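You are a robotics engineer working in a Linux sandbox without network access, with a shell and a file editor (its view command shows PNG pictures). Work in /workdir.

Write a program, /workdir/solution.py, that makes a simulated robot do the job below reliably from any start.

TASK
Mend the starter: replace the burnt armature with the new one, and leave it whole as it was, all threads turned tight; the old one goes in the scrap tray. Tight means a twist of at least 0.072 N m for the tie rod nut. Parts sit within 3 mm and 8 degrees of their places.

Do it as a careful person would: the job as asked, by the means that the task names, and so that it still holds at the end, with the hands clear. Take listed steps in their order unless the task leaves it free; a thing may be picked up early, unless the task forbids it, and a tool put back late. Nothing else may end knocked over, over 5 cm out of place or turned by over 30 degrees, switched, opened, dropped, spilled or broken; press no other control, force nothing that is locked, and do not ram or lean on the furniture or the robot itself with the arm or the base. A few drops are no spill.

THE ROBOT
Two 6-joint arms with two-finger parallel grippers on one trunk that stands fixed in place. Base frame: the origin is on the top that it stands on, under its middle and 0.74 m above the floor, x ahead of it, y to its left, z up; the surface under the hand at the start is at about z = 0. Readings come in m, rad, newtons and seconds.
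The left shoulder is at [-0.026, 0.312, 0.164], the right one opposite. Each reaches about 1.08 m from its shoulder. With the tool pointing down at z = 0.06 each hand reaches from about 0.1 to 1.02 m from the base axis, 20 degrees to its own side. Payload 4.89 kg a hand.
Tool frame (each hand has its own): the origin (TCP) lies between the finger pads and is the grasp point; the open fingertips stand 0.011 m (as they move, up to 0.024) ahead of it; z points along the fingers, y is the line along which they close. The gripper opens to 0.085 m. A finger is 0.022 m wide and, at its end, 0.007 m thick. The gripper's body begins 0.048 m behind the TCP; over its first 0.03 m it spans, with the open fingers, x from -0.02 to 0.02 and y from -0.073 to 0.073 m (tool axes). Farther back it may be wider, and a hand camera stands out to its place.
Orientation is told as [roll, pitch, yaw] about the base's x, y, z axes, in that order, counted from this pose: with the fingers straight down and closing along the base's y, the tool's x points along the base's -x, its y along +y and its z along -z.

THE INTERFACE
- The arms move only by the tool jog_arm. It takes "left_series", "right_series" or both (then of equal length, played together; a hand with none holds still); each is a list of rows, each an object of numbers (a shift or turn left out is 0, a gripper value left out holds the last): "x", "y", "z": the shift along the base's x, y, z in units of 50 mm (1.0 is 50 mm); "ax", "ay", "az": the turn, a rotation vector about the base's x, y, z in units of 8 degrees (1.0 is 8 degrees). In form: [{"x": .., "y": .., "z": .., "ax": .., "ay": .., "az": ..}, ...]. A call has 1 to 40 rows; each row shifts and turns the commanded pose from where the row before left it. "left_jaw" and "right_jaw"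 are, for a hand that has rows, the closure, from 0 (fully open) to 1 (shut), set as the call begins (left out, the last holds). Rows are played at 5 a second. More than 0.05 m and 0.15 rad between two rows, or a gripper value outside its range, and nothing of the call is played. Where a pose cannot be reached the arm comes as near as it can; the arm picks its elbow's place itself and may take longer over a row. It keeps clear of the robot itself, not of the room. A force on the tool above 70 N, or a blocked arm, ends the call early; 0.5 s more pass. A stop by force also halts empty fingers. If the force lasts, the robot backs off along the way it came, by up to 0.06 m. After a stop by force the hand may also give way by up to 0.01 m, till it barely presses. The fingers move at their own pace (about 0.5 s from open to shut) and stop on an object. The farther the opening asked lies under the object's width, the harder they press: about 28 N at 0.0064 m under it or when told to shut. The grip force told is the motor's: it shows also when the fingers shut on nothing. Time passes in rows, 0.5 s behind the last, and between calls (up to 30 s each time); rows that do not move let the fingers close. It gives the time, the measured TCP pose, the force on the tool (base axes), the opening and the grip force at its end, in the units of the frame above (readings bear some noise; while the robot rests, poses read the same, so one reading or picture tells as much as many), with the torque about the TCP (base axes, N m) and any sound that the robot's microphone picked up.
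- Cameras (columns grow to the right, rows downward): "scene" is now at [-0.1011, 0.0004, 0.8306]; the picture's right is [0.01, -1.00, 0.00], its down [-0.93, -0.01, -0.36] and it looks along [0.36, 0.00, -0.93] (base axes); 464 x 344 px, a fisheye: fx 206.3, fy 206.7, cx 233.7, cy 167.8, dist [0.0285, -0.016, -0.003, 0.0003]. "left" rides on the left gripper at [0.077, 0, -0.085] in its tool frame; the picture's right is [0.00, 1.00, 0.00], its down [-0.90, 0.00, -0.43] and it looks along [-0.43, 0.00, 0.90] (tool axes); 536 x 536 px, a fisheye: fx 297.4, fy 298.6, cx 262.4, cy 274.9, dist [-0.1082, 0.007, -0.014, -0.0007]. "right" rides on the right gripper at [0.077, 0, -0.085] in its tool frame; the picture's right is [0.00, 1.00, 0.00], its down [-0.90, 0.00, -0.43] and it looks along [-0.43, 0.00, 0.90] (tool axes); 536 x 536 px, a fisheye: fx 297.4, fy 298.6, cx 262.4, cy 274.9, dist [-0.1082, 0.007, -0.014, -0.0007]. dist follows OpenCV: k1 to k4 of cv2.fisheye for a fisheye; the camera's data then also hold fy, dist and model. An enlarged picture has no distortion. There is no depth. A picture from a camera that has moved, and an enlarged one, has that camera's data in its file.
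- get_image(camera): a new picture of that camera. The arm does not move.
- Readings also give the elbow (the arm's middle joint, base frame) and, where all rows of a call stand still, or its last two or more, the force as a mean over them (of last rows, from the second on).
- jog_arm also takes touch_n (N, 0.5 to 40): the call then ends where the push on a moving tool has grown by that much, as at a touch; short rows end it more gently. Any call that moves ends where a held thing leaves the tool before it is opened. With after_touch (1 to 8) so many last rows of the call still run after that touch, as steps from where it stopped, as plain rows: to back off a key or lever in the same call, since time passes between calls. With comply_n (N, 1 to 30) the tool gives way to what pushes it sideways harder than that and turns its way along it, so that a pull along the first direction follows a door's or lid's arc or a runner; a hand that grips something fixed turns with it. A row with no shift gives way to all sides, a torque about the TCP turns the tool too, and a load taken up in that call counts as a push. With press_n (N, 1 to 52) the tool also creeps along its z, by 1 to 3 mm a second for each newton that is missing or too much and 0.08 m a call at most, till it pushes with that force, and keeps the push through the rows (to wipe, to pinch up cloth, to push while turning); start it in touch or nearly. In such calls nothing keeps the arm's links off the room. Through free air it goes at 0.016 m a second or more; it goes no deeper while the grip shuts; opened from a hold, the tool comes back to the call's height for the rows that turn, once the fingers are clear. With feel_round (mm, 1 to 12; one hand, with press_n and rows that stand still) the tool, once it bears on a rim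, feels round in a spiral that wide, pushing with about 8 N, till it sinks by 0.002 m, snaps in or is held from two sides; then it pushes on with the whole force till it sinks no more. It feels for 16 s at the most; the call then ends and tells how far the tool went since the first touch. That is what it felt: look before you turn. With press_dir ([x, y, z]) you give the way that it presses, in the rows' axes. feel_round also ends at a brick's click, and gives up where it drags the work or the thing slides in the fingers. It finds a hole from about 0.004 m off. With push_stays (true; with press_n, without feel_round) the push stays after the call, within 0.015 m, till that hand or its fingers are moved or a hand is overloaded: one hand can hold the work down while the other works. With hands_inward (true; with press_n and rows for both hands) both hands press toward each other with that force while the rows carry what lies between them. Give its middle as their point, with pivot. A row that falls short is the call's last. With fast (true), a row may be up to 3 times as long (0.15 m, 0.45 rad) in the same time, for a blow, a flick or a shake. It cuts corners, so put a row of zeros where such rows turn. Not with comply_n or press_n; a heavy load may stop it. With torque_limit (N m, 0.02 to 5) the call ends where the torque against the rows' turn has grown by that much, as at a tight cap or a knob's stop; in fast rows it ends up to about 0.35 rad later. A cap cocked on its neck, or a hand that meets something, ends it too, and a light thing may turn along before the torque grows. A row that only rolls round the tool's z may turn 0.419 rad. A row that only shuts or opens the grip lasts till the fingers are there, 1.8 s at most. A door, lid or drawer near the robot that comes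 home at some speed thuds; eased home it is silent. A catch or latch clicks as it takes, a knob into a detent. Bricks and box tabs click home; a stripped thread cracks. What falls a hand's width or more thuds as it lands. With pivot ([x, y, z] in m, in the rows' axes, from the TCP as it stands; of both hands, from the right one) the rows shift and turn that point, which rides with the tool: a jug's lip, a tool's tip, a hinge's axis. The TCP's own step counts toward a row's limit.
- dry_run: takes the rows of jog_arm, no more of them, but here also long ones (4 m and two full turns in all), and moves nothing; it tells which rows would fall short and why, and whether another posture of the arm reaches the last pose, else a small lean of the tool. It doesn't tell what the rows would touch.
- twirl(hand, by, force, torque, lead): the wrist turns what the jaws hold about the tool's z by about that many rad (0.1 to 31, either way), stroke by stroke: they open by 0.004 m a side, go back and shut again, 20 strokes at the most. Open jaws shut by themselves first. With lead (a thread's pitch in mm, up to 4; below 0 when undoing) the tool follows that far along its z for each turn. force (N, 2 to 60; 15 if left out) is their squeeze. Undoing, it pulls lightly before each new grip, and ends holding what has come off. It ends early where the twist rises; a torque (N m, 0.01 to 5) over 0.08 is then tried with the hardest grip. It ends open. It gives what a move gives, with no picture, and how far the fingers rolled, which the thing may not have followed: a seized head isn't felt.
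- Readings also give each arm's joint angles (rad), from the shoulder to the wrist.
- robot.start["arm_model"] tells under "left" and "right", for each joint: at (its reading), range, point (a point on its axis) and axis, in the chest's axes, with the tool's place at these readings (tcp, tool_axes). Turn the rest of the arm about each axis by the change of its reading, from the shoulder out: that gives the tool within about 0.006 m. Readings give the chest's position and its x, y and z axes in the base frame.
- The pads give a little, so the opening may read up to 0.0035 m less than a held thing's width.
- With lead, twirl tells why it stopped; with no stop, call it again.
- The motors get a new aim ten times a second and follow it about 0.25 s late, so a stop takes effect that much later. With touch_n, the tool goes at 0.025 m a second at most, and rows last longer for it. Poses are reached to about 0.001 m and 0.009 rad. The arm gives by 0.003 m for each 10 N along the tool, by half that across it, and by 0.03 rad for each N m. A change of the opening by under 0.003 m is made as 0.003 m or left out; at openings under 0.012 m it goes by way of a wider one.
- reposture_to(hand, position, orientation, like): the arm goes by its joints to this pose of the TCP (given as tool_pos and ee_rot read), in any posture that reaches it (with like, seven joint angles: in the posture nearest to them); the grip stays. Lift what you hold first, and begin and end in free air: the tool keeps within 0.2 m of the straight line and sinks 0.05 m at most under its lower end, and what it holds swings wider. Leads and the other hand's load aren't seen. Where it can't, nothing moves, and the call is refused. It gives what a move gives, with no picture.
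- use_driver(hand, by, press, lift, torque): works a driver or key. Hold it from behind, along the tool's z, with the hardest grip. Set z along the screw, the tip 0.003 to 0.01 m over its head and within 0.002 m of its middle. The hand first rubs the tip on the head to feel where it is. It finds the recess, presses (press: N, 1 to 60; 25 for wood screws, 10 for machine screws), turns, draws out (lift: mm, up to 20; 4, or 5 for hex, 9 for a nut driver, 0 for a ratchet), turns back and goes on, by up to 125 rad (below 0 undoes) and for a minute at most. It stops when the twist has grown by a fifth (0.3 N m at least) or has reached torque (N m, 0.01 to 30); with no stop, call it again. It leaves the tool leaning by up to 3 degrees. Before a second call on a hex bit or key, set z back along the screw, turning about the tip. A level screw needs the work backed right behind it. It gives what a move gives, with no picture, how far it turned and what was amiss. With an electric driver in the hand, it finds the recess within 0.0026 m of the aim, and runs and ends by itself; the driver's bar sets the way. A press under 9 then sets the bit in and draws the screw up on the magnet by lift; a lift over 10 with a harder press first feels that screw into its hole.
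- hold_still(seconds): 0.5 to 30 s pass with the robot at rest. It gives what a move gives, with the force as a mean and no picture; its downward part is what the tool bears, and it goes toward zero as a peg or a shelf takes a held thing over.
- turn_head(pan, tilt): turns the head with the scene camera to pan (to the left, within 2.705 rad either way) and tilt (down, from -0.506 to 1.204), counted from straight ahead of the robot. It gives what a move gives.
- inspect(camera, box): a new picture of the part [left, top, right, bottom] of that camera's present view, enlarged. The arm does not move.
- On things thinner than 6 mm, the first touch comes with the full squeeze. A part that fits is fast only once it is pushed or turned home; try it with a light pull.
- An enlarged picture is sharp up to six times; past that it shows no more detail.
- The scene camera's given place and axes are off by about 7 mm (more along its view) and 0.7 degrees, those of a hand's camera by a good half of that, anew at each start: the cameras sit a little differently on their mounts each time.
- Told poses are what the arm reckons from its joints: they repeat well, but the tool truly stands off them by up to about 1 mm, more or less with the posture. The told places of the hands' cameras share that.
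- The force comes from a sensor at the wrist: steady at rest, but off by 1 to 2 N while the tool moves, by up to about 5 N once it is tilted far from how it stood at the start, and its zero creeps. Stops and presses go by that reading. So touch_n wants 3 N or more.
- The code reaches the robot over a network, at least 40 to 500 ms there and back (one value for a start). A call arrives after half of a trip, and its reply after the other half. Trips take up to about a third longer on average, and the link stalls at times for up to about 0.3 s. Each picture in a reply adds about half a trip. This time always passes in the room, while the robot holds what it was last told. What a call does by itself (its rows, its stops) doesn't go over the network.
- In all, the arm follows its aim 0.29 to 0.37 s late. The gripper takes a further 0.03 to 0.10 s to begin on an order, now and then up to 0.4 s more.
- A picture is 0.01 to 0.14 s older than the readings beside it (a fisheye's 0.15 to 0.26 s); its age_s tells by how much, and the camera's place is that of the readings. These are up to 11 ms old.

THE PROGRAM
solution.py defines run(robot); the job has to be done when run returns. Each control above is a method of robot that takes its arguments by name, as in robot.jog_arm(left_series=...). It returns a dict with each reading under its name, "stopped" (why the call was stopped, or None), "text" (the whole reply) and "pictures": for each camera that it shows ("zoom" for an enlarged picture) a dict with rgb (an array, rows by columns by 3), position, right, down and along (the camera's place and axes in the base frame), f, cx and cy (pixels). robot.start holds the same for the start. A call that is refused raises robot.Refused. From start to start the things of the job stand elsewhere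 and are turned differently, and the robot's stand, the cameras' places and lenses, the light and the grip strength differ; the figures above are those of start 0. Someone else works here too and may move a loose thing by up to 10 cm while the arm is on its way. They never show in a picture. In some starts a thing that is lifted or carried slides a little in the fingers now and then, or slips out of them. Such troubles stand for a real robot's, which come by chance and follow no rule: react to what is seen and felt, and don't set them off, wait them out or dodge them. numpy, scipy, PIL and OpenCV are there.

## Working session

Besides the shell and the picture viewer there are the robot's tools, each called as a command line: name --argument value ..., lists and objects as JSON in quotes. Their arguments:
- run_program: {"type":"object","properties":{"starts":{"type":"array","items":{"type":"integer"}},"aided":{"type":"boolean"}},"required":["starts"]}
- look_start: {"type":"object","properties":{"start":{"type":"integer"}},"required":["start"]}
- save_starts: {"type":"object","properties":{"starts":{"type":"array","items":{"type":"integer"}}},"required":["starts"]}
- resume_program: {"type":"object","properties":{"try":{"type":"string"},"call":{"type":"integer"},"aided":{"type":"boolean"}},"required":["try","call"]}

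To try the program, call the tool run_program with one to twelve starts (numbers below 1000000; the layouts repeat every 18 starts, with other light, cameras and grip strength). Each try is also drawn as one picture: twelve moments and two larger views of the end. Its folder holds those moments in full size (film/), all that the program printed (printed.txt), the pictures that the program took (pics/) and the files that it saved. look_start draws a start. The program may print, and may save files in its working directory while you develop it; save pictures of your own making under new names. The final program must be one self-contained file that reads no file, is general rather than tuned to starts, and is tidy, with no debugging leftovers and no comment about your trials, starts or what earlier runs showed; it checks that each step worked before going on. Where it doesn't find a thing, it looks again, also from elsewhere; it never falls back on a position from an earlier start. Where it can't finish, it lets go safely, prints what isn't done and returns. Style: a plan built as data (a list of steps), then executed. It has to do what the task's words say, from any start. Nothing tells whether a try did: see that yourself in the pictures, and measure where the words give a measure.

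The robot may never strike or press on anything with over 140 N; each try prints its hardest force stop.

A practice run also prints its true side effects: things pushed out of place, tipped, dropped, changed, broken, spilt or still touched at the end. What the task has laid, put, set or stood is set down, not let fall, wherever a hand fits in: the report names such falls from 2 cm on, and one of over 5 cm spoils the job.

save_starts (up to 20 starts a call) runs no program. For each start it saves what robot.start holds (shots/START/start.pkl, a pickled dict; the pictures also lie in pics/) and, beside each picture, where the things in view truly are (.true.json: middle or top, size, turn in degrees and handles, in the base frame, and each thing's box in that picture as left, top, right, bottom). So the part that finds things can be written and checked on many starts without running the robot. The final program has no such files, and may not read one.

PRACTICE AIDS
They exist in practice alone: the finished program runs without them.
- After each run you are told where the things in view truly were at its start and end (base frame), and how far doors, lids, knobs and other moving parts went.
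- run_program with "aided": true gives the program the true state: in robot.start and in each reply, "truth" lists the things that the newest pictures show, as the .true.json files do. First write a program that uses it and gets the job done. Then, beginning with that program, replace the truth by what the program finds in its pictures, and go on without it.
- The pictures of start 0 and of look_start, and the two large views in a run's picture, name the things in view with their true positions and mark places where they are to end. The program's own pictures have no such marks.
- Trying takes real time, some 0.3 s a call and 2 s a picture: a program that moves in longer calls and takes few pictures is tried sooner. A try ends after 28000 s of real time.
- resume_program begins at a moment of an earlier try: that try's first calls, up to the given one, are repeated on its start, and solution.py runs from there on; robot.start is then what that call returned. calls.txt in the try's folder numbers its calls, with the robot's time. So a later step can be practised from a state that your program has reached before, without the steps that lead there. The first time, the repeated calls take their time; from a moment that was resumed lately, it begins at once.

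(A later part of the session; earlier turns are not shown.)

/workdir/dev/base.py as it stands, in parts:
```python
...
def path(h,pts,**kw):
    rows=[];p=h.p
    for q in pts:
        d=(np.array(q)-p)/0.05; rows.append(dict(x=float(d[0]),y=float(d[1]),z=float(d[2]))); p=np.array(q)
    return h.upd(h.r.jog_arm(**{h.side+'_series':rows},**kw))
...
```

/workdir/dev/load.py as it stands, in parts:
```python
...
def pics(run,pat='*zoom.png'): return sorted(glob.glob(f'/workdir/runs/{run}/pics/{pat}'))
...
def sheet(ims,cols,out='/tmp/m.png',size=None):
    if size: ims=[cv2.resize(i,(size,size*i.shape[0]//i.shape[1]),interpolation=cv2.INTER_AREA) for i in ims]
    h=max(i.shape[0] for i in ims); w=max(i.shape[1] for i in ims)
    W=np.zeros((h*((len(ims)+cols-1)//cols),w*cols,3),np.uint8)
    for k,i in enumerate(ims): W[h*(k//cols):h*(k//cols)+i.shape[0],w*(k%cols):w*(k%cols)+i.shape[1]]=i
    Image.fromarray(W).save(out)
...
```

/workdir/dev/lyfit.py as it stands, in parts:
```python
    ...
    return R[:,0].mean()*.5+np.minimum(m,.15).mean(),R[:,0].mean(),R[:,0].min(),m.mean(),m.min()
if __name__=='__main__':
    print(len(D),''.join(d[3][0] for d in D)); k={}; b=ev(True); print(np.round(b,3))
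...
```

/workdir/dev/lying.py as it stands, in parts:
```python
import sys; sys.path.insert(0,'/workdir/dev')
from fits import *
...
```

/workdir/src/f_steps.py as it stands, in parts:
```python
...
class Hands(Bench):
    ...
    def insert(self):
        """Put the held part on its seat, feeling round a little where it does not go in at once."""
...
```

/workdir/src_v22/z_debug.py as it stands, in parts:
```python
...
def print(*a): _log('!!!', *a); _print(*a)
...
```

```bash
cd /workdir; cat src/b_shapes.py; cat src/d_arm.py
```

```text
# ---------------------------------------------------------------- what the things look like
# An outline is a table of edge points: each row holds a point, its tangent and the way it faces.

SPACING = 0.001
SURE = 0.3          # the score from which an outline counts as seen
LEANS = np.radians([0, 10, -10, 20, -20, 30, -30])


def rim(circles, z, side=0, top=0):
    """The level, convex edge round some circles (x, y, radius) at height z.

    With `side` 1 it shows only where it faces the camera, with -1 only where it faces away;
    `top` lets it show from above as well or, if it is negative, from below.
    """
    cloud = np.vstack([(x, y) + radius * around(96) for x, y, radius in circles])
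    hull = cv2.convexHull((cloud * 1000).astype(np.float32))[:, 0].astype(float) / 1000
    legs = np.roll(hull, -1, 0) - hull
    length = norm(legs, axis=1)
    ends = np.cumsum(length)
    count = round(ends[-1] / SPACING)
    run = (np.arange(count) + 0.5) * ends[-1] / count
    leg = np.searchsorted(ends, run)
    along = legs[leg] / length[leg, None]
    points = hull[leg] + along * (run - ends[leg] + length[leg])[:, None]
    ones = np.ones(count)
    return np.c_[points, z * ones, along, 0 * ones, side * along[:, 1], -side * along[:, 0], top * ones]


def circle(radius, z, x=0.0, **showing):
    return rim([(x, 0, radius)], z, **showing)


def box(length, width, z, radius=0.0, **showing):
    corners = product((length / 2 - radius, radius - length / 2), (width / 2 - radius, radius - width / 2), [radius])
    return rim(corners, z, **showing)


def flanks(radius, low, high, hidden=0.0):
    """The two sides of an upright cylinder, seen from along x; `hidden` hides them from above."""
    return np.array([(0, y, z, 0, 0, 1, x, 0, -hidden)
                     for x in (1, -1) for y in (radius, -radius) for z in np.arange(low, high, SPACING)])


def moved(outline, pose):
    turn = pose[:3, :3].T
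    return np.c_[apply(pose, outline[:, :3]), outline[:, 3:6] @ turn, outline[:, 6:] @ turn]


ROD, ROD_TOP, COVER_TOP = 0.039, 0.141, 0.128
ROD_END = circle(0.003, ROD_TOP)
BASE_PLATE = box(0.1284, 0.1044, 0.010, 0.008)
BOLTS = list(product((0.052, -0.052), (0.04, -0.04), [0.01]))
CASE_RIM = np.vstack([circle(0.028, 0.0975), circle(0.0255, 0.0975)])


@dataclass(eq=False)
class Thing:
    """Something on the bench, and what is known of where it is."""
    name: str
    outline: np.ndarray
    radius: float
    height: float
    period: float               # the turn that brings it onto itself; 0 if it is round
    colour: str = None          # by which it can be picked out from afar
    tilts: tuple = ()           # the pitches, other than upright, at which it can come to rest
    perches: tuple = ()         # the heights at which it can come to rest on the starter
    profile: np.ndarray = None  # its outline when it lies on its side, if that differs
    waist: float = np.inf       # how high its axis is then, if that is less than its radius
    clear: float = SURE         # the score from which it is not looked for any further
    lost: bool = False          # whether its pose is only a guess
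    pose: np.ndarray = field(default_factory=lambda: np.eye(4))

    @property
    def middle(self):
        return apply(self.pose, UP * self.height / 2)

    @property
    def points(self):
        return apply(self.pose, self.outline[:, :3])

    @property
    def reach(self):
        return np.hypot(self.radius, self.height / 2)

    @property
    def small(self):
        """Whether one picture is too little to tell how high it is, or if it is upside down."""
        return self.reach < 0.015

    @property
    def flat(self):
        return self.height < self.radius

    @property
    def tilt(self):
        """Its pitch to the nearest quarter turn; 0 if it is upright."""
        return QUARTER * round(pitch_of(frame(yaw=-yaw_of(self.pose)) @ self.pose) / QUARTER)

    @property
    def lying(self):
        return on_its_side(self.pose)

    @property
    def level(self):
        """The height of what it rests on."""
        return self.middle[2] - self.rise(self.tilt)

    @property
    def freedom(self):
        """How far a rough pose of it may be off while it rests at its level, along and about its own axes."""
        return (0, 0.002, 0.002, 0.05, 0, 0) if self.lying else (0.002, 0.002, 0, 0, 0, 0.05 * bool(self.period))

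    def rise(self, tilt):
        """How high its middle is when it rests at that pitch."""
        return min(self.radius, self.waist) if abs(tilt) == QUARTER else self.height / 2

    def round_at(self, tilt):
        """Whether it is the same all round at that pitch; the brush plate is so from underneath."""
        return not self.period or (abs(tilt) == HALF and self.period == QUARTER)

    def outline_at(self, pose):
        return self.profile if self.profile is not None and on_its_side(pose) else self.outline

    def resting(self, place, yaw, tilt=0.0):
        """Its pose when it rests at that pitch with its middle over that place."""
        return frame(place, yaw) @ frame(UP * self.rise(tilt), pitch=tilt) @ shift(z=-self.height / 2)


@dataclass(eq=False)
class Part(Thing):
    """A part of the starter."""
    seat: np.ndarray = None     # its place in the starter's frame
    entry: float = 0.0          # the height of its foot a little before it meets its guides
    leeway: float = 0.003       # how far over its seat it may seem to rest and still be on its guides
    grip: float = 0.0           # the height on it where the pads take it; if it has fallen, they take its middle
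    width: float = 0.0          # what the jaws read there
    girth: float = 0.0          # what they read when it has fallen over
    play: float = 0.0           # how much wider the jaws are on their way round it
    weight: float = 0.0         # in newtons
    swing: float = QUARTER      # the pitch that it is given at a time when it has fallen
    threaded: bool = False
    place: str = 'starter'      # 'starter', 'loose', 'hand' or 'tray'
    snags: tuple = ()           # the grips with which the fingers could not get round it

    @property
    def span(self):
        return self.girth if self.tilt else self.width

    @property
    def hang(self):
        """How far it may reach under the TCP when it is held."""
        return PAD + (self.reach if self.tilt else self.grip)

    @property
    def turns(self):
        """The yaws, counted from its own, at which the jaws can close on it."""
        if self.lying or (self.place == 'starter' and not self.threaded):
            return 0.0, HALF
        return np.arange(0, FULL - 0.01, FULL / 16 if self.round_at(self.tilt) else self.period)

    def hand(self, turn, lean, z=None, aside=0.0):
        """The hand's pose with the pads at the part, or at height z over it, and the fingertips off the ground."""
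        pads = self.middle if self.tilt else apply(self.pose, UP * self.grip)
        drawn_back = 0.013 * (self.span / 0.085) ** 2       # the fingertips, by jaws that wide
        lowest = self.level + 0.001 + (TIPS - drawn_back - PAD) * np.cos(lean) + 0.011 * abs(np.sin(lean))
        at = frame((*pads[:2], max(z or pads[2], lowest)), yaw_of(self.pose) + turn)
        return at @ frame([aside - drawn_back * np.sin(lean)], pitch=lean) @ shift(z=PAD)

    def grips(self):
        """The ways to take it; at a nut on its rod, with room to turn."""
        if self.place == 'starter':
            sweep = (0, 0.5, -0.5, 1, -1) if self.threaded else [0]
            return [[self.hand(turn + swept, 0) for swept in sweep] for turn in self.turns]
        return [[self.hand(turn, lean, aside=aside)]
                for turn, lean, aside in product(self.turns, LEANS, (0, 0.006, -0.006))]

    def footprints(self, grip):
        """A table of points on the ground where the fingers come down and close for that grip."""
        across = np.linspace(self.span / 2 + 0.005, (self.span + self.play) / 2 + 0.008, 4)
        under = frame((*apply(grip, -PAD * UP)[:2], self.level + 0.005), yaw_of(grip))
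        return apply(under, [[(x, y, 0) for x in spread(0.015, 0.003)] for y in (*across, *-across)])

    def turnings(self):
        """The ways to take it where it has fallen, lift it, pitch it toward upright and set it down again.

        A flat part that is upside down is set on its edge beyond the balance, to tip over from there.
        """
        high, low = self.level + self.reach + 0.03, self.level + (self.height / 2 if self.lying else self.radius)
        ways = []
        for turn, lean in product(self.turns, np.radians([55, 50, 45, 35, -35, -45, -50, -55])):
            end = lean - np.sign(lean) * self.swing
            if abs(end) < 1 and (not self.lying or lean * self.tilt * np.cos(turn) > 0):
                ways.append([self.hand(turn, *stop) for stop in ((lean,), (lean, high), (end, high), (end, low))])
        return ways


def nut(name, x):
    corners = [(*corner, 0) for corner in 0.012 / np.sqrt(3) * around(6)]
    outline = np.vstack([circle(0.0074, 0.0012, side=1, top=0.1), circle(0.0074, 0, side=1, top=-5),
                         rim(corners, 0.012, side=1, top=5), circle(0.0038, 0.012, top=1), circle(0.0038, 0, top=-1)])
    # On its side it rests on a flat, propped up by the flange; its slanting flats mirror the bench and hardly show.
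    profile = np.vstack([circle(0.007, 0.0018, side=1, top=0.1), circle(0.007, 0, side=1, top=-0.3),
                         circle(0.0055, 0.012, side=1, top=5), circle(0.003, 0.012, top=1), circle(0.003, 0, top=-1),
                         moved(flanks(0.0035, 0.003, 0.012), shift(-0.006))])
    return Part(name, outline, 0.008, 0.012, FULL / 6, tilts=(QUARTER,), perches=(COVER_TOP,), clear=0.5,
                profile=moved(profile, frame((0.0004,), pitch=0.05)), seat=shift(x, 0, COVER_TOP), entry=0.145,
                leeway=0.0085, grip=0.008, width=0.012, girth=0.014, play=0.01, threaded=True)


def end_cover():
    plate = [(0, 0, 0.0287), (ROD, 0, 0.0092), (-ROD, 0, 0.0092)]
    outline = np.vstack([rim(plate, 0.0222, side=-1, top=0.05), rim(plate, 0.0145, side=1, top=-0.05),
                         circle(0.0111, 0.027, top=1), *(circle(0.0038, 0.023, x, top=1) for x in (ROD, -ROD)),
                         *(circle(radius, 0, top=-1) for radius in (0.029, 0.0248)), circle(0.0042, 0.015, top=-1)])
    # On its edge its ears may be at any height. The short flanks count thrice, as they tell it from a straight rim.
    profile = np.vstack([circle(0.029, 0, side=1, top=-0.3), circle(0.0287, 0.0222, side=1, top=0.3),
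                         circle(0.0111, 0.027, side=1, top=0.3),
                         *[flanks(0.029, 0.001, 0.014), flanks(0.0111, 0.023, 0.027)] * 3])
    return Part('end cover', outline, 0.049, 0.027, HALF, tilts=(QUARTER, HALF), perches=(0.105, 0.115, 0.126),
                profile=profile, waist=0.029, clear=0.45, seat=shift(z=0.105), entry=0.134, grip=0.010, width=0.058,
                girth=0.057, play=0.027, weight=1.0, swing=np.radians(100))


def brush_plate():
    brushes = [moved(box(0.008, 0.008, 0.012, top=1), frame(yaw=(k + 0.5) * QUARTER) @ shift(0.019)) for k in range(4)]
    outline = np.vstack([circle(0.0282, 0.012, top=1), circle(0.0242, 0.012, top=1), *brushes,
                         circle(0.0282, 0, top=-1), circle(0.0135, 0, top=-1)])
    profile = np.vstack([circle(0.0282, 0.012, side=1, top=0.3), circle(0.0282, 0.0045, side=1, top=-0.3),
                         circle(0.025, 0, side=1, top=-0.3),
                         *[flanks(0.0282, 0.005, 0.012), flanks(0.025, 0.001, 0.004)] * 4])
    return Part('brush plate', outline, 0.028, 0.012, QUARTER, tilts=(QUARTER, HALF), perches=(0.093, 0.102, 0.11),
                profile=profile, clear=0.6, seat=shift(z=0.093), entry=0.118, grip=0.0065, width=0.056, girth=0.056,
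                play=0.02, weight=1.0, swing=np.radians(105))


def armature(name, **known):
    shaft = [circle(0.0026, 0.1085, top=1), circle(0.0041, 0.1073, top=1),
             flanks(0.005, 0.001, 0.022, hidden=1.5), flanks(0.0039, 0.098, 0.107, hidden=1.5)]
    commutator = [circle(0.0107, 0.0973, side=1, top=2), flanks(0.011, 0.078, 0.097)]
    core = [circle(0.0181, 0.0666, side=1, top=0.3), circle(0.0202, 0.0663, side=1, top=0.3),
            circle(0.0198, 0.0328, side=1, top=-0.1), flanks(0.0206, 0.033, 0.066)]
    return Part(name, np.vstack(shaft + commutator + core), 0.02, 0.108, 0, tilts=(QUARTER,), perches=(0.013, 0.022),
                clear=0.45, seat=shift(z=0.013), entry=0.072, leeway=0.008, grip=0.092, width=0.022, girth=0.04,
                play=0.018, weight=5.4, **known)


def scrap_tray():
    outline = np.vstack([box(0.16, 0.13, 0.04, 0.014), box(0.152, 0.122, 0.04, 0.01)])
    return Thing('scrap tray', outline, 0.1, 0.04, HALF, 'red', lost=True)


# ---------------------------------------------------------------- the arms

STRETCH = 0.811     # the farthest that the wrist is taken from the shoulder
# Balls (x, y, z, radius) round the fingers, the gripper's body and the camera, in the hand's frame.
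HAND_BALLS = np.array([(0, y * side, z, radius) for side in (1, -1)
                       for y, z, radius in ((0.03, -0.005, 0.015), (0.052, 0.03, 0.021), (0.052, 0.065, 0.021))]
                      + [(0, 0, 0.11, 0.042), (0, 0, 0.17, 0.042), (-0.075, 0, 0.1, 0.028)])
TRUNK_BALLS = np.array([(-0.1, 0, z, 0.048) for z in np.linspace(0.05, 0.65, 13)])


class Arm:
    """One arm with its gripper and its camera."""

    def __init__(self, robot, side, way_to_rest):
        self.robot, self.side, self.way_to_rest = robot, side, way_to_rest
        self.sign = 1 if side == 'right' else -1
        self.shoulder = np.array([0.06, -0.42 * self.sign, 0.164])
        self.reading = robot.start
        self.whole_view = View(robot.start['pictures'][side])
        self.lens = inv(self.pose) @ self.whole_view.told
        self.mount = None
        self.dead_ends = []     # the poses that it has fallen short of in the present step
        self.pedestal = np.array([(*self.shoulder[:2], z, radius) for z, radius in ((0.04, 0.085), (0.11, 0.07))])
        self.resting_links = np.vstack([*self.links(way_to_rest[-1])[:, ::2], self.pedestal, TRUNK_BALLS])

    def do(self, control, **arguments):
        """Call a control of the robot; why it stopped early, if it did."""
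        self.reading = getattr(self.robot, control)(**arguments)
        return self.reading['stopped']

    def read(self, name):
        return self.reading[f'{self.side}_{name}']

    @property
    def pose(self):
        return frame(self.read('tool_pos'), *self.read('ee_rot')[::-1])

    @property
    def holding(self):
        return self.read('gripper_force') > 2 and self.read('grip_width') > 0.004

    def swing(self, pose):
        """The angle of the arm's plane with the hand at that pose."""
        x, y, _ = apply(pose, 0.242 * UP) - self.shoulder
        return np.arctan2(y, x) - self.sign * np.arcsin(min(1.0, 0.134 / np.hypot(x, y)))

    def wrist_turn(self, pose):
        """How far the wrist's last joint is from the middle of its range, anticlockwise from above."""
        return wrap(yaw_of(pose) - self.swing(pose))

    def links(self, pose):
        """Balls round the arm's links with the hand at that pose, or None if that is out of reach."""
        wrist, swing = apply(pose, 0.242 * UP), self.swing(pose)
        out = np.array([np.cos(swing), np.sin(swing), 0])
        across = np.cross(UP, out)
        bend = np.cross(across, pose[:3, 2])
        knuckle = wrist - 0.1 * bend / norm(bend)
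        ahead, up = (knuckle - self.shoulder) @ out, knuckle[2] - self.shoulder[2]
        span = np.hypot(ahead, up)
        if not 0.15 < span < STRETCH or norm((wrist - self.shoulder)[:2]) < 0.16:
            return None
        slope = np.arctan2(up, ahead) + np.arccos((0.425 ** 2 + span ** 2 - 0.392 ** 2) / (0.85 * span))
        elbow = self.shoulder + 0.425 * (np.cos(slope) * out + np.sin(slope) * UP)
        inward = self.sign * across
        limbs = [(self.shoulder, self.shoulder + 0.158 * inward, 0.06),
                 (self.shoulder + 0.138 * inward, elbow + 0.138 * inward, 0.05),
                 (elbow, elbow + 0.147 * inward, 0.06), (elbow, knuckle - 0.127 * inward, 0.04),
                 (knuckle - 0.147 * inward, knuckle, 0.042), (knuckle, wrist, 0.045)]
        return np.array([np.c_[np.linspace(a, b, 8), np.full(8, radius)] for a, b, radius in limbs])

    def within_reach(self, pose):
        """That pose, drawn toward the shoulder as far as it takes to reach it."""
        toward = (self.shoulder - pose[:3, 3]) * (1, 1, 0)
        for distance in np.arange(0, 0.15, 0.005):
            nearer = shift(*toward * distance / norm(toward)) @ pose
            if self.links(nearer) is not None:
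                return nearer
        return pose

    def coordinates(self, pose):
        """Place, yaw, pitch and roll, with the yaw unwound as the wrist has to turn."""
        roll, pitch, yaw = Rotation.from_matrix(pose[:3, :3]).as_euler('xyz')
        return np.r_[pose[:3, 3], self.swing(pose) + wrap(yaw - self.swing(pose)), pitch, roll]

    def line(self, start, end, stride, turn=0.13):
        """The poses along the straight way from start to end, without the start."""
        start, end = self.coordinates(start), self.coordinates(end)
        count = int(max(norm(end[:3] - start[:3]) / stride, norm(end[3:] - start[3:]) / turn)) + 1
        return [self.within_reach(frame(values[:3], *values[3:])) for values in np.linspace(start, end, count + 1)[1:]]

    def rows(self, goals, *steps):
        """The rows that lead straight through the goals."""
        poses = [self.pose]
        for goal in goals:
            poses += self.line(poses[-1], goal, *steps)
        rows = []
        for before, after in zip(poses, poses[1:]):
            turn = Rotation.from_matrix(after[:3, :3] @ before[:3, :3].T).as_rotvec()
            row = np.r_[(after - before)[:3, 3] / 0.05, turn / np.radians(8)]
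            rows.append(dict(zip(('x', 'y', 'z', 'ax', 'ay', 'az'), row.tolist())))
        return rows

    def can_go(self, *goals):
        """Whether the robot finds the way through the goals in reach and clear of itself."""
        if any(np.allclose(goal[:2], end[:2], atol=0.02) for goal, end in product(goals[1:], self.dead_ends)):
            return False
        ways = (self.rows(goals, 0.04 * coarse, 0.13 * coarse) for coarse in (1, 1.5, 2, 3, 5, 10))
        rows = next(rows for rows in ways if len(rows) <= 40)
        return 'short' not in self.robot.dry_run(**{f'{self.side}_series': rows})['text']

    def move(self, *goals, stride=0.04, opening=None, **options):
        """Go straight through the goals; whether a touch or anything else stopped the arm."""
        rows = self.rows(goals, stride)
        if opening is not None:
            options[f'{self.side}_jaw'] = 1 - opening / 0.085
        return any(self.do('jog_arm', **{f'{self.side}_series': rows[first:first + 40]}, **options)
                   for first in range(0, len(rows), 40))

    def go(self, goal, **options):
        """A move that has to arrive."""
        if self.move(goal, **options):
            raise Trouble(f'the {self.side} arm was stopped: {self.reading["stopped"]}')
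        if norm((self.pose - goal)[:3, 3]) > 0.006:
            self.dead_ends.append(goal)
            raise Trouble(f'the {self.side} arm fell short')

    def at_height(self, z):
        """The hand's pose, straight above or below where it is."""
        return shift(z=z - self.pose[2, 3]) @ self.pose

    def line_up(self, goal, point):
        """Go to the goal, and correct until that point of the hand's frame is right at its place."""
        if not np.allclose(self.pose[:3, :3], goal[:3, :3], atol=0.008) or apart(self.pose, goal) > 0.002:
            self.go(goal)
        for slack in np.linspace(0.0004, 0.0008, 5):
            missing = apply(goal, point) - apply(self.pose, point)
            if norm(missing * (1, 1, 0.7)) < slack:
                return
            self.go(shift(*missing - missing.clip(-0.001, 0.001) / 3) @ self.pose)

    def jaws(self, opening):
        self.do('jog_arm', **{f'{self.side}_series': [{}] * 3, f'{self.side}_jaw': max(0.0, 1 - opening / 0.085)})

    def twist(self):
        """The mean torque on the wrist about the vertical."""
        readings = []
        for _ in range(4):
            self.do('hold_still', seconds=0.5)
            readings.append(self.read('moment')[2])
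        return np.mean(readings)

    def picture(self, points, margin=0.012):
        """An enlarged picture of the points, with a level margin round them."""
        self.do('hold_still', seconds=0.5)
        self.whole_view.told = self.pose @ self.lens
        mount = self.whole_view.mount = np.zeros(6) if self.mount is None else self.mount
        cloud = np.vstack([np.add(points, (*margin * way, 0)) for way in around(12)])
        reply = self.robot.inspect(camera=self.side, box=self.whole_view.frame_round(cloud))
        return View(reply['pictures']['zoom'], mount)
```

```bash
cd /workdir; cat src/a_geom.py src/c_view.py; ls runs/030_start113 runs/030_start124; cat runs/030_start113/printed.txt; echo; cat runs/030_start124/printed.txt; ls runs/030_start113/pics | wc -l; ls runs/030_start124/pics | wc -l
```

```text
"""Mend the starter: swap its burnt armature for the new one and close it up tight.

Frames are 4x4 matrices. A part's frame has its origin under its middle and z up its axis, and the
jaws close along its y. A hand's frame sits at the TCP, with z up while the fingers point down.
Lengths are in metres. The job itself is PLAN, at the end of the file.
"""
from contextlib import suppress
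from dataclasses import dataclass, field, replace
from functools import cached_property, partial
from itertools import cycle, islice, product

import cv2
import numpy as np
from numpy.linalg import inv, norm
from scipy.ndimage import binary_dilation, distance_transform_edt, label, map_coordinates, uniform_filter
from scipy.spatial.transform import Rotation

UP = np.array([0.0, 0.0, 1.0])
QUARTER, HALF, FULL = np.pi / 2, np.pi, 2 * np.pi
PAD = 0.0185        # from the TCP down to where the pads take things
TIPS = 0.024        # from the TCP down to the fingertips


class Trouble(Exception):
    """Something did not work out; the step is tried again from what is seen then."""


class Cramped(Trouble):
    """The working arm has no room for a move; the other one may have."""


# ---------------------------------------------------------------- frames

def frame(place=(), yaw=0.0, pitch=0.0, roll=0.0):
    pose = np.eye(4)
    pose[:3, :3] = Rotation.from_euler('xyz', [roll, pitch, yaw]).as_matrix()
    pose[:len(place), 3] = place
    return pose


def shift(x=0.0, y=0.0, z=0.0):
    pose = np.eye(4)
    pose[:3, 3] = x, y, z
    return pose


def nudge(six):
    """The frame for a shift and a rotation vector."""
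    pose = shift(*six[:3])
    pose[:3, :3] = Rotation.from_rotvec(six[3:]).as_matrix()
    return pose


def apply(pose, points):
    return np.asarray(points, float) @ pose[:3, :3].T + pose[:3, 3]


def yaw_of(pose):
    return np.arctan2(-pose[0, 1], pose[1, 1])


def pitch_of(pose):
    return np.arctan2(pose[0, 2], pose[2, 2])


def lean_of(pose):
    return np.arccos(np.clip(pose[2, 2], -1, 1))


def on_its_side(pose):
    return abs(pose[2, 2]) < np.cos(QUARTER / 2)


def wrap(angle, period=FULL):
    return (angle + period / 2) % period - period / 2


def apart(a, b):
    """The level distance between two frames."""
    return norm(a[:2, 3] - b[:2, 3])


def between(some, others):
    """The least gap between two sets of balls (x, y, z, radius)."""
    return np.min(norm(some[:, None, :3] - others[:, :3], axis=-1) - some[:, 3:] - others[:, 3])


def spread(reach, step):
    """Evenly spaced values from -reach to reach, with 0 among them."""
    return np.arange(-round(reach / step), round(reach / step) + 1) * step


def around(count):
    """That many points on the unit circle."""
    angle = np.arange(count) * FULL / count
    return np.c_[np.cos(angle), np.sin(angle)]


# ---------------------------------------------------------------- pictures

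# Bounds on how much redder, yellower and brighter than the bench's wood a colour is, on a log scale.
COLOURS = {'wood': ((-0.07, -0.14, -9), (0.08, 0.2, 9)),
           'blue': ((-9, -9, -9), (-0.3, -0.55, 9)),
           'red': ((0.55, -0.8, -9), (9, -0.1, 9)),
           'copper': ((0.2, 0, -9), (1, 1.5, 9)),
           'pale': ((-0.3, -0.6, 0), (-0.09, -0.2, 9))}
WOOD = np.array([0.18, 0.36, 4.9])
CELL = 0.004
GROUND = np.stack(np.meshgrid(np.arange(0, 0.75, CELL), np.arange(-0.85, 0.25, CELL), indexing='ij'), -1)


class View:
    """One picture with its camera; `mount` corrects the camera's told place."""

    def __init__(self, picture, mount=np.zeros(6)):
        self.picture, self.mount = picture, mount
        self.rgb = np.asarray(picture['rgb'], np.float32)
        self.told = shift(*picture['position'])
        self.told[:3, :3] = np.transpose([picture[axis] for axis in ('right', 'down', 'along')])

    @property
    def camera(self):
        return self.told @ nudge(self.mount)

    def project(self, points):
        camera = self.camera
        return self.through_lens(*np.moveaxis((points - camera[:3, 3]) @ camera[:3, :3], -1, 0))

    def through_lens(self, x, y, z):
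        """Where points that are given in the camera's frame lie in the picture."""
        lens = self.picture
        if lens.get('model') == 'fisheye':
            radius = np.hypot(x, y) + 1e-12
            angle = np.minimum(np.arctan2(radius, z), 1.25)
            scale = angle * np.polyval([*lens['dist'][::-1], 1], angle ** 2) / radius
        else:
            scale = 1 / np.maximum(z, 1e-3)
        return np.stack([lens['cx'] + lens['f'] * scale * x, lens['cy'] + lens.get('fy', lens['f']) * scale * y], -1)

    def pixel(self, point):
        """The size of one pixel at that point."""
        return abs((point - self.camera[:3, 3]) @ self.camera[:3, 2]) / self.picture['f']

    def frame_round(self, points):
        """The square [left, top, right, bottom] of this picture that holds the points."""
        at, size = self.project(points), np.array(self.rgb.shape[1::-1]) - 1
        side = np.clip(np.ptp(at, axis=0).max(), size.min() / 6, size.min())
        corner = np.clip((at.min(0) + at.max(0) - side) / 2, 0, size - side)
        return [int(v) for v in (*corner, *(corner.astype(int) + int(side)))]

    @cached_property
    def tint(self):
        """How much redder, yellower and brighter than the bench's wood each pixel is."""
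        red, green, blue = np.moveaxis(np.log(cv2.blur(self.rgb, (3, 3)) + 8), -1, 0)
        tint = np.dstack([red - green, green - blue, green])
        woody = np.all(abs(tint - WOOD) < (0.1, 0.18, 9), -1)
        return tint - (np.median(tint[woody], 0) if woody.any() else WOOD)

    def shows(self, colour, points):
        """Which of a table of points lie in the picture and show that colour."""
        at, (low, high) = self.project(points).astype(np.float32), COLOURS[colour]
        tint = cv2.remap(self.tint, at, None, cv2.INTER_NEAREST, borderValue=[np.inf] * 3)
        return np.all((tint > low) & (tint < high), -1)

    def ground(self, colour, z=0.0):
        """Which cells of GROUND, raised to height z, show that colour."""
        return self.shows(colour, np.dstack([GROUND, np.full(GROUND.shape[:2], z)]))

    def patch(self, colour, z, allowed):
        """The middle of the largest patch of that colour in the allowed cells that stands on wood, or None."""
        mask, wood = self.ground(colour, z) & allowed, self.ground('wood', z)
        if colour != 'red':
            mask &= ~binary_dilation(self.ground('red', z), iterations=3)
        patches, count = label(mask)
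        best, middle = 3.0, None
        for cells in (patches == k for k in range(1, count + 1)):
            if cells.sum() > best:
                worth = cells.sum() * wood[binary_dilation(cells, iterations=8) & ~cells].mean()
                if worth > best:
                    best, middle = worth, (GROUND[cells].min(0) + GROUND[cells].max(0)) / 2
        return middle

    def edges(self, outline, pose):
        """Which of the outline's points show, where they lie in the picture, and their normals."""
        outline = moved(outline, pose)
        points, sight = outline[:, :3], self.camera[:3, 3] - outline[:, :3]
        at = self.project(points)
        shown = np.sum(outline[:, 6:] * sight, 1) >= 0
        shown &= abs(np.sum(outline[:, 3:6] * sight, 1)) < 0.94 * norm(sight, axis=1)
        shown &= np.all((at > 4) & (at < np.array(self.rgb.shape[1::-1]) - 5), 1)
        tangent = self.project(points + 1e-4 * outline[:, 3:6]) - at
        return shown, at, tangent[:, ::-1] * [1, -1] / (norm(tangent, axis=1)[:, None] + 1e-12)

    def edge_field(self, blur):
        """Per pixel, the doubled angle of the edge there, as a vector of length 0 to 1."""
        image = cv2.GaussianBlur(np.log(self.rgb + 25), (0, 0), blur)
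        gx, gy = (cv2.Sobel(image, -1, *axes) * blur / 8 for axes in ((1, 0), (0, 1)))
        strength = np.sum(gx ** 2 + gy ** 2, -1) + 0.05 ** 2
        return np.dstack([np.sum(gx ** 2 - gy ** 2, -1), np.sum(2 * gx * gy, -1)]) / strength[..., None]

    def nearest_edges(self, at, normal, reach):
        """How far along each normal the clearest edge lies, and how clear it is (0 to 1)."""
        steps = spread(reach + 1.5, 0.5)
        line = at[:, None] + steps[:, None] * normal[:, None]
        image = cv2.GaussianBlur(self.rgb, (0, 0), 0.9)
        colour = np.dstack([map_coordinates(image[..., c], [line[..., 1], line[..., 0]], order=1, mode='nearest')
                            for c in range(3)])
        slope = norm(colour[:, 4:] - colour[:, :-4], axis=-1) / (colour.mean((1, 2))[:, None] + 25)
        left, middle, right = slope[:, :-2], slope[:, 1:-1], slope[:, 2:]
        where = steps[3:-3] + 0.25 * (right - left) / np.maximum(2 * middle - left - right, 1e-9)
        clear = np.where((middle > left) & (middle >= right), middle ** 2 / (middle ** 2 + 0.15 ** 2), 0)
        best = np.arange(len(at)), np.argmax(clear * np.exp(-(steps[3:-3] / reach) ** 2), 1)
        return np.where(clear[best] > 0, where[best], 0), clear[best]


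def largest(mask):
    """The largest patch of a mask."""
    patches, _ = label(mask)
    return mask & (patches == np.argmax(np.bincount(patches[mask], minlength=1)))


def search(view, outline, poses, radius, step, odds=None):
    """Slide the outline level from each pose; the best pose and its score (0 to 1). `odds` weighs the slides."""
    field = view.edge_field(max(1.0, 0.6 * step / view.pixel(apply(poses[0], outline[:, :3]).mean(0))))
    line = spread(radius, step)
    grid = np.array([(x, y, 0) for x, y in product(line, line) if np.hypot(x, y) <= radius + step / 2])
    weights = odds(grid) if odds else np.ones(len(grid))
    outline, lens = outline[::max(1, round(step / SPACING))], inv(view.camera)
    batches = np.array_split(np.float32(lens[:3, :3] @ grid.T)[..., None], 1 + len(grid) // 200, axis=1)
    best, best_score, best_worth = poses[0], 0.0, 0.0
    for pose in poses:
        shown, _, normal = view.edges(outline, pose)
        if shown.sum() < 8:
            continue
        nx, ny = normal[shown].T
        doubled = np.float32(np.c_[nx ** 2 - ny ** 2, 2 * nx * ny] / len(nx))
        points = np.float32(apply(lens @ pose, outline[shown, :3]).T[:, None])
        seen = (cv2.remap(field, np.float32(view.through_lens(*points + slides)), None, cv2.INTER_LINEAR)
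                for slides in batches)
        scores = np.concatenate([np.einsum('spk,pk->s', edges, doubled) for edges in seen])
        k = np.argmax(scores * weights)
        if scores[k] * weights[k] > best_worth:
            best, best_score, best_worth = shift(*grid[k]) @ pose, float(scores[k]), scores[k] * weights[k]
    return best, best_score


def refine(views, outline, pose, give, mount_give=(0,) * 6, reaches=(4, 3, 2, 1.5, 1.5)):
    """Pull the outline onto the edges in the views, by robust least squares.

    `give` and `mount_give` say how far the pose and the views' mount may be off, axis by axis.
    """
    give = np.r_[give, mount_give]
    free, mount = np.flatnonzero(give), views[0].mount
    unit = np.eye(len(free))

    def placed(change):
        full = np.zeros(12)
        full[free] = change * give[free]
        for each in views:
            each.mount = mount + full[6:]
        return pose @ nudge(full[:6])

    change = np.zeros(len(free))
    for reach in reaches:
        rows = []
        for view in views:
            shown, at, normal = view.edges(outline, placed(change))
            at, normal, points = at[shown], normal[shown], outline[shown, :3]
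            if shown.any():
                found = view.nearest_edges(at, normal, reach)
                moves = [view.project(apply(placed(change + 1e-3 * axis), points)) - at for axis in unit]
                rows.append((1e3 * np.sum(moves * normal[None], -1).T, *found))
        if not rows:
            break
        slope, gap, clear = map(np.concatenate, zip(*rows))
        step = np.zeros(len(free))
        for _ in range(6):
            weight = clear / (1 + ((gap - slope @ step) / (0.35 * reach)) ** 2) ** 2 / 4
            step = np.linalg.solve(slope.T * weight @ slope + unit, slope.T * weight @ gap - change)
        change = change + step
    return placed(change)
runs/030_start113:
calls.txt
film
film.png
pics
printed.txt
solution.py

runs/030_start124:
calls.txt
film
film.png
pics
printed.txt
solution.py
scrap: the burnt armature does not lie down
fit: the right arm was stopped: stopped in row 2 (right hand): the held thing left the tool; the commanded pose is now the measured one
fit: the starter is not to be seen
fit: the starter is not to be seen
fit: the starter is not to be seen
fit: the starter is not to be seen
fit: the starter is not to be seen
fit: the starter is not to be seen
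fit: the starter is not to be seen
fit: the starter is not to be seen
fit: the starter is not to be seen
fit: the starter is not to be seen
fit: the starter is not to be seen
Not done: fit end cover; run_down first nut; run_down second nut; tighten first nut; tighten second nut; withdraw

scrap: the right arm was stopped: stopped in row 14 (right hand): the held thing left the tool; the commanded pose is now the measured one
scrap: the fingers met something on their way to the burnt armature
scrap: the fingers met something on their way to the burnt armature
scrap: the fingers met something on their way to the burnt armature
scrap: the fingers met something on their way to the burnt armature
scrap: the fingers met something on their way to the burnt armature
scrap: the fingers met something on their way to the burnt armature
scrap: the fingers met something on their way to the burnt armature
scrap: the fingers met something on their way to the burnt armature
scrap: the fingers met something on their way to the burnt armature
scrap: the fingers met something on their way to the burnt armature
scrap: the fingers met something on their way to the burnt armature
Not done: scrap burnt armature; fit new armature; fit brush plate; fit end cover; run_down first nut; run_down second nut; tighten first nut; tighten second nut; withdraw
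484
148
```

```bash
cd /workdir; for s in 108 109 110 112 114 116 118 119 121 123; do echo "== $s"; cat runs/030_start$s/printed.txt | cut -c1-150; tail -1 runs/030_start$s/calls.txt | cut -c1-100; done; nproc
```

```text
== 108
The first nut is tight at 0.163 N m.
The second nut is tight at 0.178 N m.
The starter is mended and the burnt armature is in the scrap tray.
669 1690.7 s jog_arm
== 109
fit: the new armature has slipped
The first nut is tight at 0.100 N m.
The second nut is tight at 0.103 N m.
The starter is mended and the burnt armature is in the scrap tray.
670 1644.0 s jog_arm
== 110
fit: the new armature has slipped
The first nut is tight at 0.107 N m.
The second nut is tight at 0.135 N m.
The starter is mended and the burnt armature is in the scrap tray.
720 1856.4 s jog_arm
== 112
The first nut is tight at 0.125 N m.
The second nut is tight at 0.133 N m.
The starter is mended and the burnt armature is in the scrap tray.
762 1879.5 s jog_arm
== 114
The first nut is tight at 0.210 N m.
The second nut is tight at 0.160 N m.
The starter is mended and the burnt armature is in the scrap tray.
685 1689.1 s jog_arm
== 116
The first nut is tight at 0.185 N m.
The second nut is tight at 0.282 N m.
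The starter is mended and the burnt armature is in the scrap tray.
696 1536.0 s jog_arm
== 118
remove: the right arm has no room to take the second nut
remove: the right arm has no room to take the end cover
remove: the right arm has no room to take the brush plate
scrap: the right arm has no room to take the burnt armature
fit: the right arm has no room to put the brush plate on
run_down: the right arm has no room to put the second nut on
The first nut is tight at 0.208 N m.
tighten: the right arm has no room to take the second nut
The second nut is tight at 0.265 N m.
The starter is mended and the burnt armature is in the scrap tray.
986 2283.8 s jog_arm
== 119
The first nut is tight at 0.153 N m.
The second nut is tight at 0.125 N m.
The starter is mended and the burnt armature is in the scrap tray.
668 1648.9 s jog_arm
== 121
The first nut is tight at 0.163 N m.
The second nut is tight at 0.175 N m.
The starter is mended and the burnt armature is in the scrap tray.
716 1633.8 s jog_arm
== 123
The first nut is tight at 0.215 N m.
The second nut is tight at 0.250 N m.
The starter is mended and the burnt armature is in the scrap tray.
691 1846.2 s jog_arm
2
```

View /workdir/runs/030_start113/film.png

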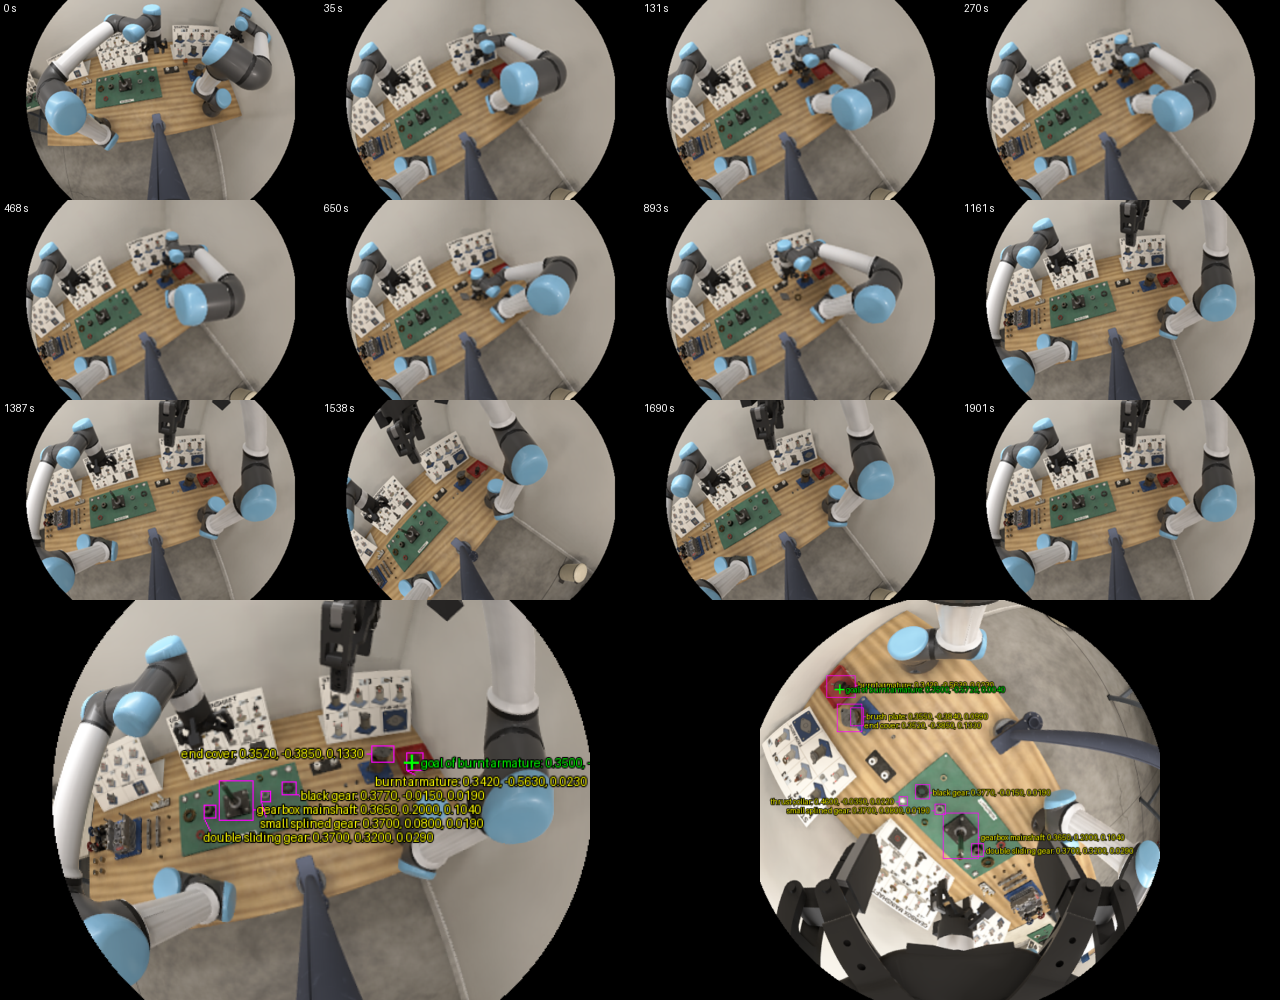

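View /workdir/runs/030_start124/film.png

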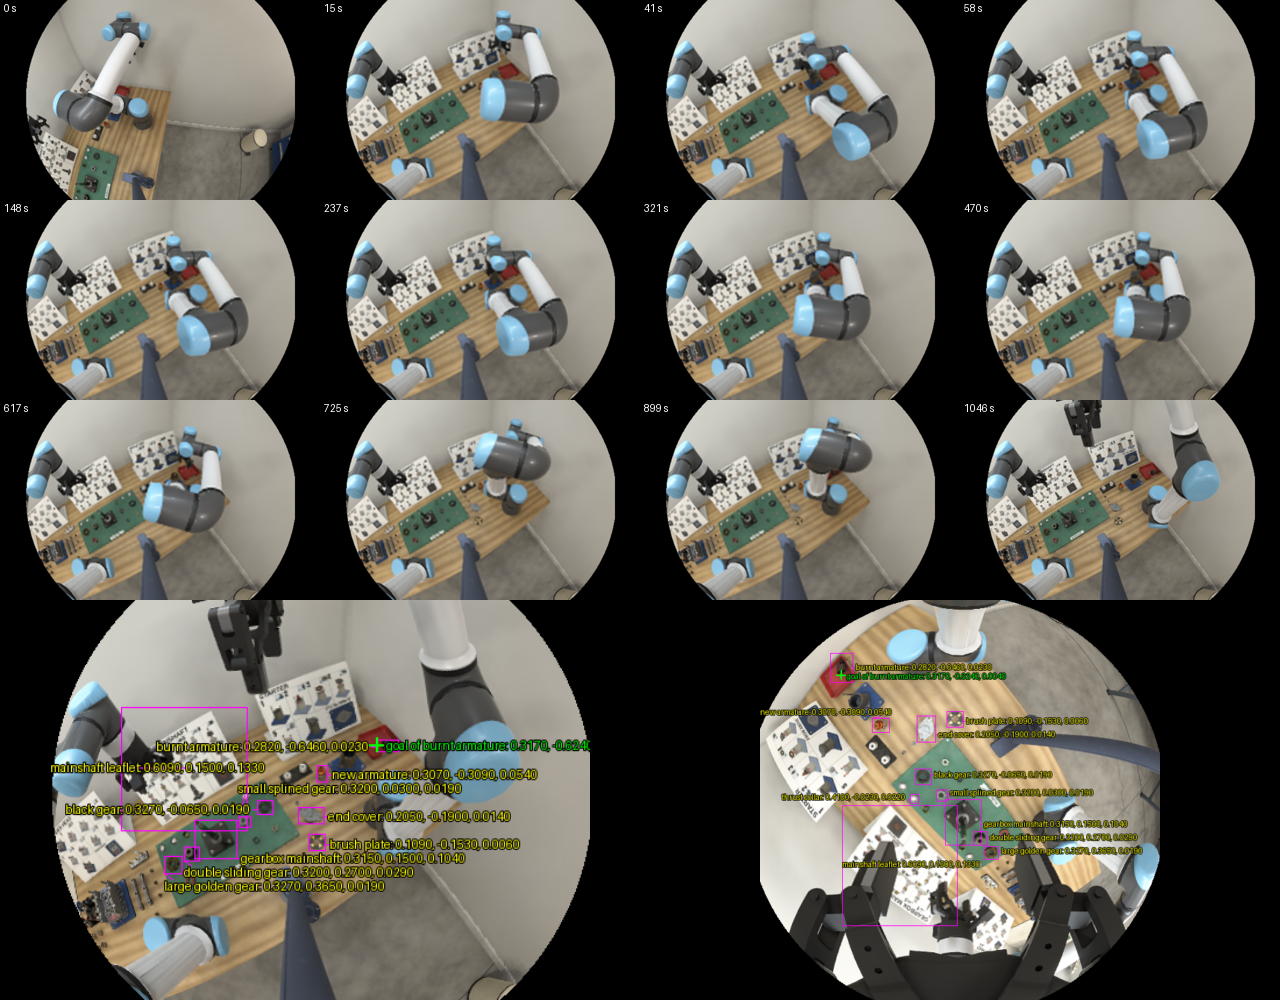

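```bash
cd /workdir; cat dev/load.py; head -c 600 runs/030_start113/calls.txt; echo; ls runs/030_start113/pics | head -20; wc -l runs/030_start113/calls.txt runs/030_start124/calls.txt
```

```text
import sys,json,glob,os,numpy as np,cv2
from PIL import Image
_src=''.join(open(f).read() for f in sorted(glob.glob('/workdir/src/[a-y]_*.py')))
exec(compile(_src,'sol','exec'),globals())
def pic(path):
    d=json.load(open(path[:-4]+'.json')); d['rgb']=np.array(Image.open(path).convert('RGB')); return d
def pics(run,pat='*zoom.png'): return sorted(glob.glob(f'/workdir/runs/{run}/pics/{pat}'))
def draw(view,items,scale=1,im=None):
    im=cv2.resize(np.clip(view.rgb,0,255).astype(np.uint8),None,fx=scale,fy=scale,interpolation=cv2.INTER_CUBIC)
    for o,p in items:
        sh,at,n=view.edges(o,p)
        for u,v in at[sh]: cv2.circle(im,(int(round(((u+.5)*scale-.5)*16)),int(round(((v+.5)*scale-.5)*16))),10,(0,255,0),-1,cv2.LINE_AA,4)
    return im
def sheet(ims,cols,out='/tmp/m.png',size=None):
    if size: ims=[cv2.resize(i,(size,size*i.shape[0]//i.shape[1]),interpolation=cv2.INTER_AREA) for i in ims]
    h=max(i.shape[0] for i in ims); w=max(i.shape[1] for i in ims)
    W=np.zeros((h*((len(ims)+cols-1)//cols),w*cols,3),np.uint8)
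    for k,i in enumerate(ims): W[h*(k//cols):h*(k//cols)+i.shape[0],w*(k%cols):w*(k%cols)+i.shape[1]]=i
    Image.fromarray(W).save(out)
SS=[(.355,-.235),(.305,-.285),(.355,-.235),(.305,-.235),(.255,-.385),(.355,-.385),(.355,-.235),(.255,-.235),(.355,-.285),(.305,-.285),(.255,-.385),(.255,-.385),(.255,-.235),(.355,-.235),(.355,-.235),(.255,-.385),(.305,-.435),(.255,-.235)]
np.set_printoptions(precision=2,suppress=True,linewidth=200)
1 1.9 s jog_arm
2 5.1 s jog_arm
3 7.4 s jog_arm
4 8.8 s turn_head
5 8.8 s get_image
6 9.0 s inspect
7 11.5 s jog_arm
8 11.9 s dry_run
9 14.6 s jog_arm
10 15.7 s hold_still
11 15.8 s inspect
12 16.3 s dry_run
13 16.4 s dry_run
14 16.5 s dry_run
15 22.2 s jog_arm
16 23.3 s hold_still
17 23.4 s inspect
18 23.8 s dry_run
19 27.1 s jog_arm
20 28.1 s hold_still
21 28.2 s inspect
22 28.8 s dry_run
23 28.9 s dry_run
24 30.1 s jog_arm
25 31.2 s hold_still
26 31.3 s inspect
27 31.8 s dry_run
28 31.9 s dry_run
29 32.0 s dry_run
30 35.3 s jog_arm
31 36.4 s hold_still
32 36.4 s inspect
33 36.8 s dry_run
34
000_left.json
000_left.png
000_right.json
000_right.png
000_scene.json
000_scene.png
006_scene.json
006_scene.png
007_zoom.json
007_zoom.png
013_zoom.json
013_zoom.png
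020_zoom.json
020_zoom.png
025_zoom.json
025_zoom.png
030_zoom.json
030_zoom.png
037_zoom.json
037_zoom.png
 1194 runs/030_start113/calls.txt
  522 runs/030_start124/calls.txt
 1716 total
```

```bash
cd /workdir; cat > /tmp/s1.py <<'E'
import sys; sys.path.insert(0,'/workdir/dev')
from load import *
def strip(run,lo,hi,out,cols=6,size=260):
    ims=[]
    for p in pics(run):
        n=int(os.path.basename(p).split('_')[0])
        if lo<=n<=hi:
            im=np.array(Image.open(p).convert('RGB')); im=cv2.resize(im,(size,size),interpolation=cv2.INTER_AREA)
            cv2.putText(im,str(n),(3,16),0,0.55,(255,255,0),2); ims.append(im)
    sheet(ims[:30],cols,out); print(len(ims))
if __name__=='__main__':
    strip(sys.argv[1],int(sys.argv[2]),int(sys.argv[3]),sys.argv[4])
E
ls runs/030_start113/pics/*zoom.png | xargs -n1 basename | cut -d_ -f1 | sort -n | tr '\n' ' '; echo; ls runs/030_start124/pics/*zoom.png | xargs -n1 basename | cut -d_ -f1 | tr '\n' ' '; echo; sed -n 255,330p runs/030_start124/calls.txt | tr '\n' ';'
```

```text
007 013 020 025 030 037 042 046 052 057 061 078 082 100 105 125 131 135 139 153 157 172 176 205 210 214 224 235 240 244 258 270 274 278 282 295 309 312 325 329 334 351 365 369 373 377 381 386 398 400 412 416 420 425 436 438 449 453 457 461 466 475 477 485 491 496 502 507 514 524 528 532 536 540 544 550 555 559 563 567 571 575 579 583 587 595 599 604 608 614 619 623 627 631 635 639 643 647 651 659 663 667 672 678 683 687 691 695 699 703 707 711 715 723 727 731 735 742 747 751 755 759 763 767 771 775 779 787 791 795 799 806 811 815 819 823 827 831 835 839 843 851 855 859 863 870 875 879 883 887 891 895 899 903 907 915 919 923 927 933 938 942 946 950 954 958 962 966 970 978 982 986 990 994 1001 1006 1010 1014 1018 1022 1026 1030 1034 1038 1046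 1050 1054 1058 1064 1069 1073 1077 1081 1085 1089 1093 1097 1101 1109 1113 1117 1121 1127 1132 1136 1140 1144 1148 1152 1156 1160 1164 1172 1176 1180 1184 1188 1194 1199 1203 1207 1211 1215 1219 1223 1227 1231 
007 013 019 024 029 036 041 045 051 056 061 076 080 091 096 124 130 134 138 151 155 170 174 198 203 207 223 232 237 242 256 268 272 276 280 295 305 309 314 319 332 336 342 357 361 366 379 383 388 401 405 411 425 429 434 447 451 456 468 472 477 491 495 500 513 517 522 537 541 546 
255 685.3 s jog_arm;256 685.4 s dry_run;257 686.3 s jog_arm;258 687.2 s jog_arm;259 688.1 s jog_arm;260 691.3 s jog_arm;261 692.8 s jog_arm;262 700.7 s jog_arm;263 701.0 s dry_run;264 703.9 s jog_arm;265 705.0 s hold_still;266 705.1 s inspect;267 706.4 s dry_run;268 709.7 s jog_arm;269 711.2 s hold_still;270 712.8 s jog_arm;271 714.3 s jog_arm;272 715.2 s jog_arm;273 715.5 s dry_run;274 718.8 s jog_arm;275 719.9 s hold_still;276 720.0 s inspect;277 720.6 s dry_run;278 721.9 s jog_arm;279 723.0 s hold_still;280 723.0 s inspect;281 724.0 s dry_run;282 725.3 s jog_arm;283 726.3 s hold_still;284 726.4 s inspect;285 728.0 s dry_run;286 732.5 s jog_arm;287 733.8 s jog_arm;288 734.9 s hold_still;289 735.0 s inspect;290 735.6 s dry_run;291 736.5 s jog_arm;292 737.4 s jog_arm;293 738.3 s jog_arm;294 740.4 s jog_arm;295 741.9 s hold_still;296 743.5 s jog_arm;297 745.0 s jog_arm;298 747.9 s jog_arm;299 748.1 s dry_run;300 752.1 s jog_arm;301 753.2 s hold_still;302 753.2 s inspect;303 753.8 s dry_run;304 755.1 s jog_arm;305 756.2 s hold_still;306 756.3 s inspect;307 756.9 s dry_run;308 761.4 s jog_arm;309 762.7 s jog_arm;310 763.8 s hold_still;311 763.9 s inspect;312 764.5 s dry_run;313 765.4 s jog_arm;314 766.3 s jog_arm;315 767.2 s jog_arm;316 768.1 s jog_arm;317 769.0 s jog_arm;318 771.1 s jog_arm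;319 772.7 s hold_still;320 774.2 s jog_arm;321 775.7 s jog_arm;322 778.6 s jog_arm;323 778.8 s dry_run;324 782.8 s jog_arm;325 783.8 s hold_still;326 783.9 s inspect;327 784.7 s dry_run;328 786.0 s jog_arm;329 787.1 s hold_still;330 787.2 s inspect;
```

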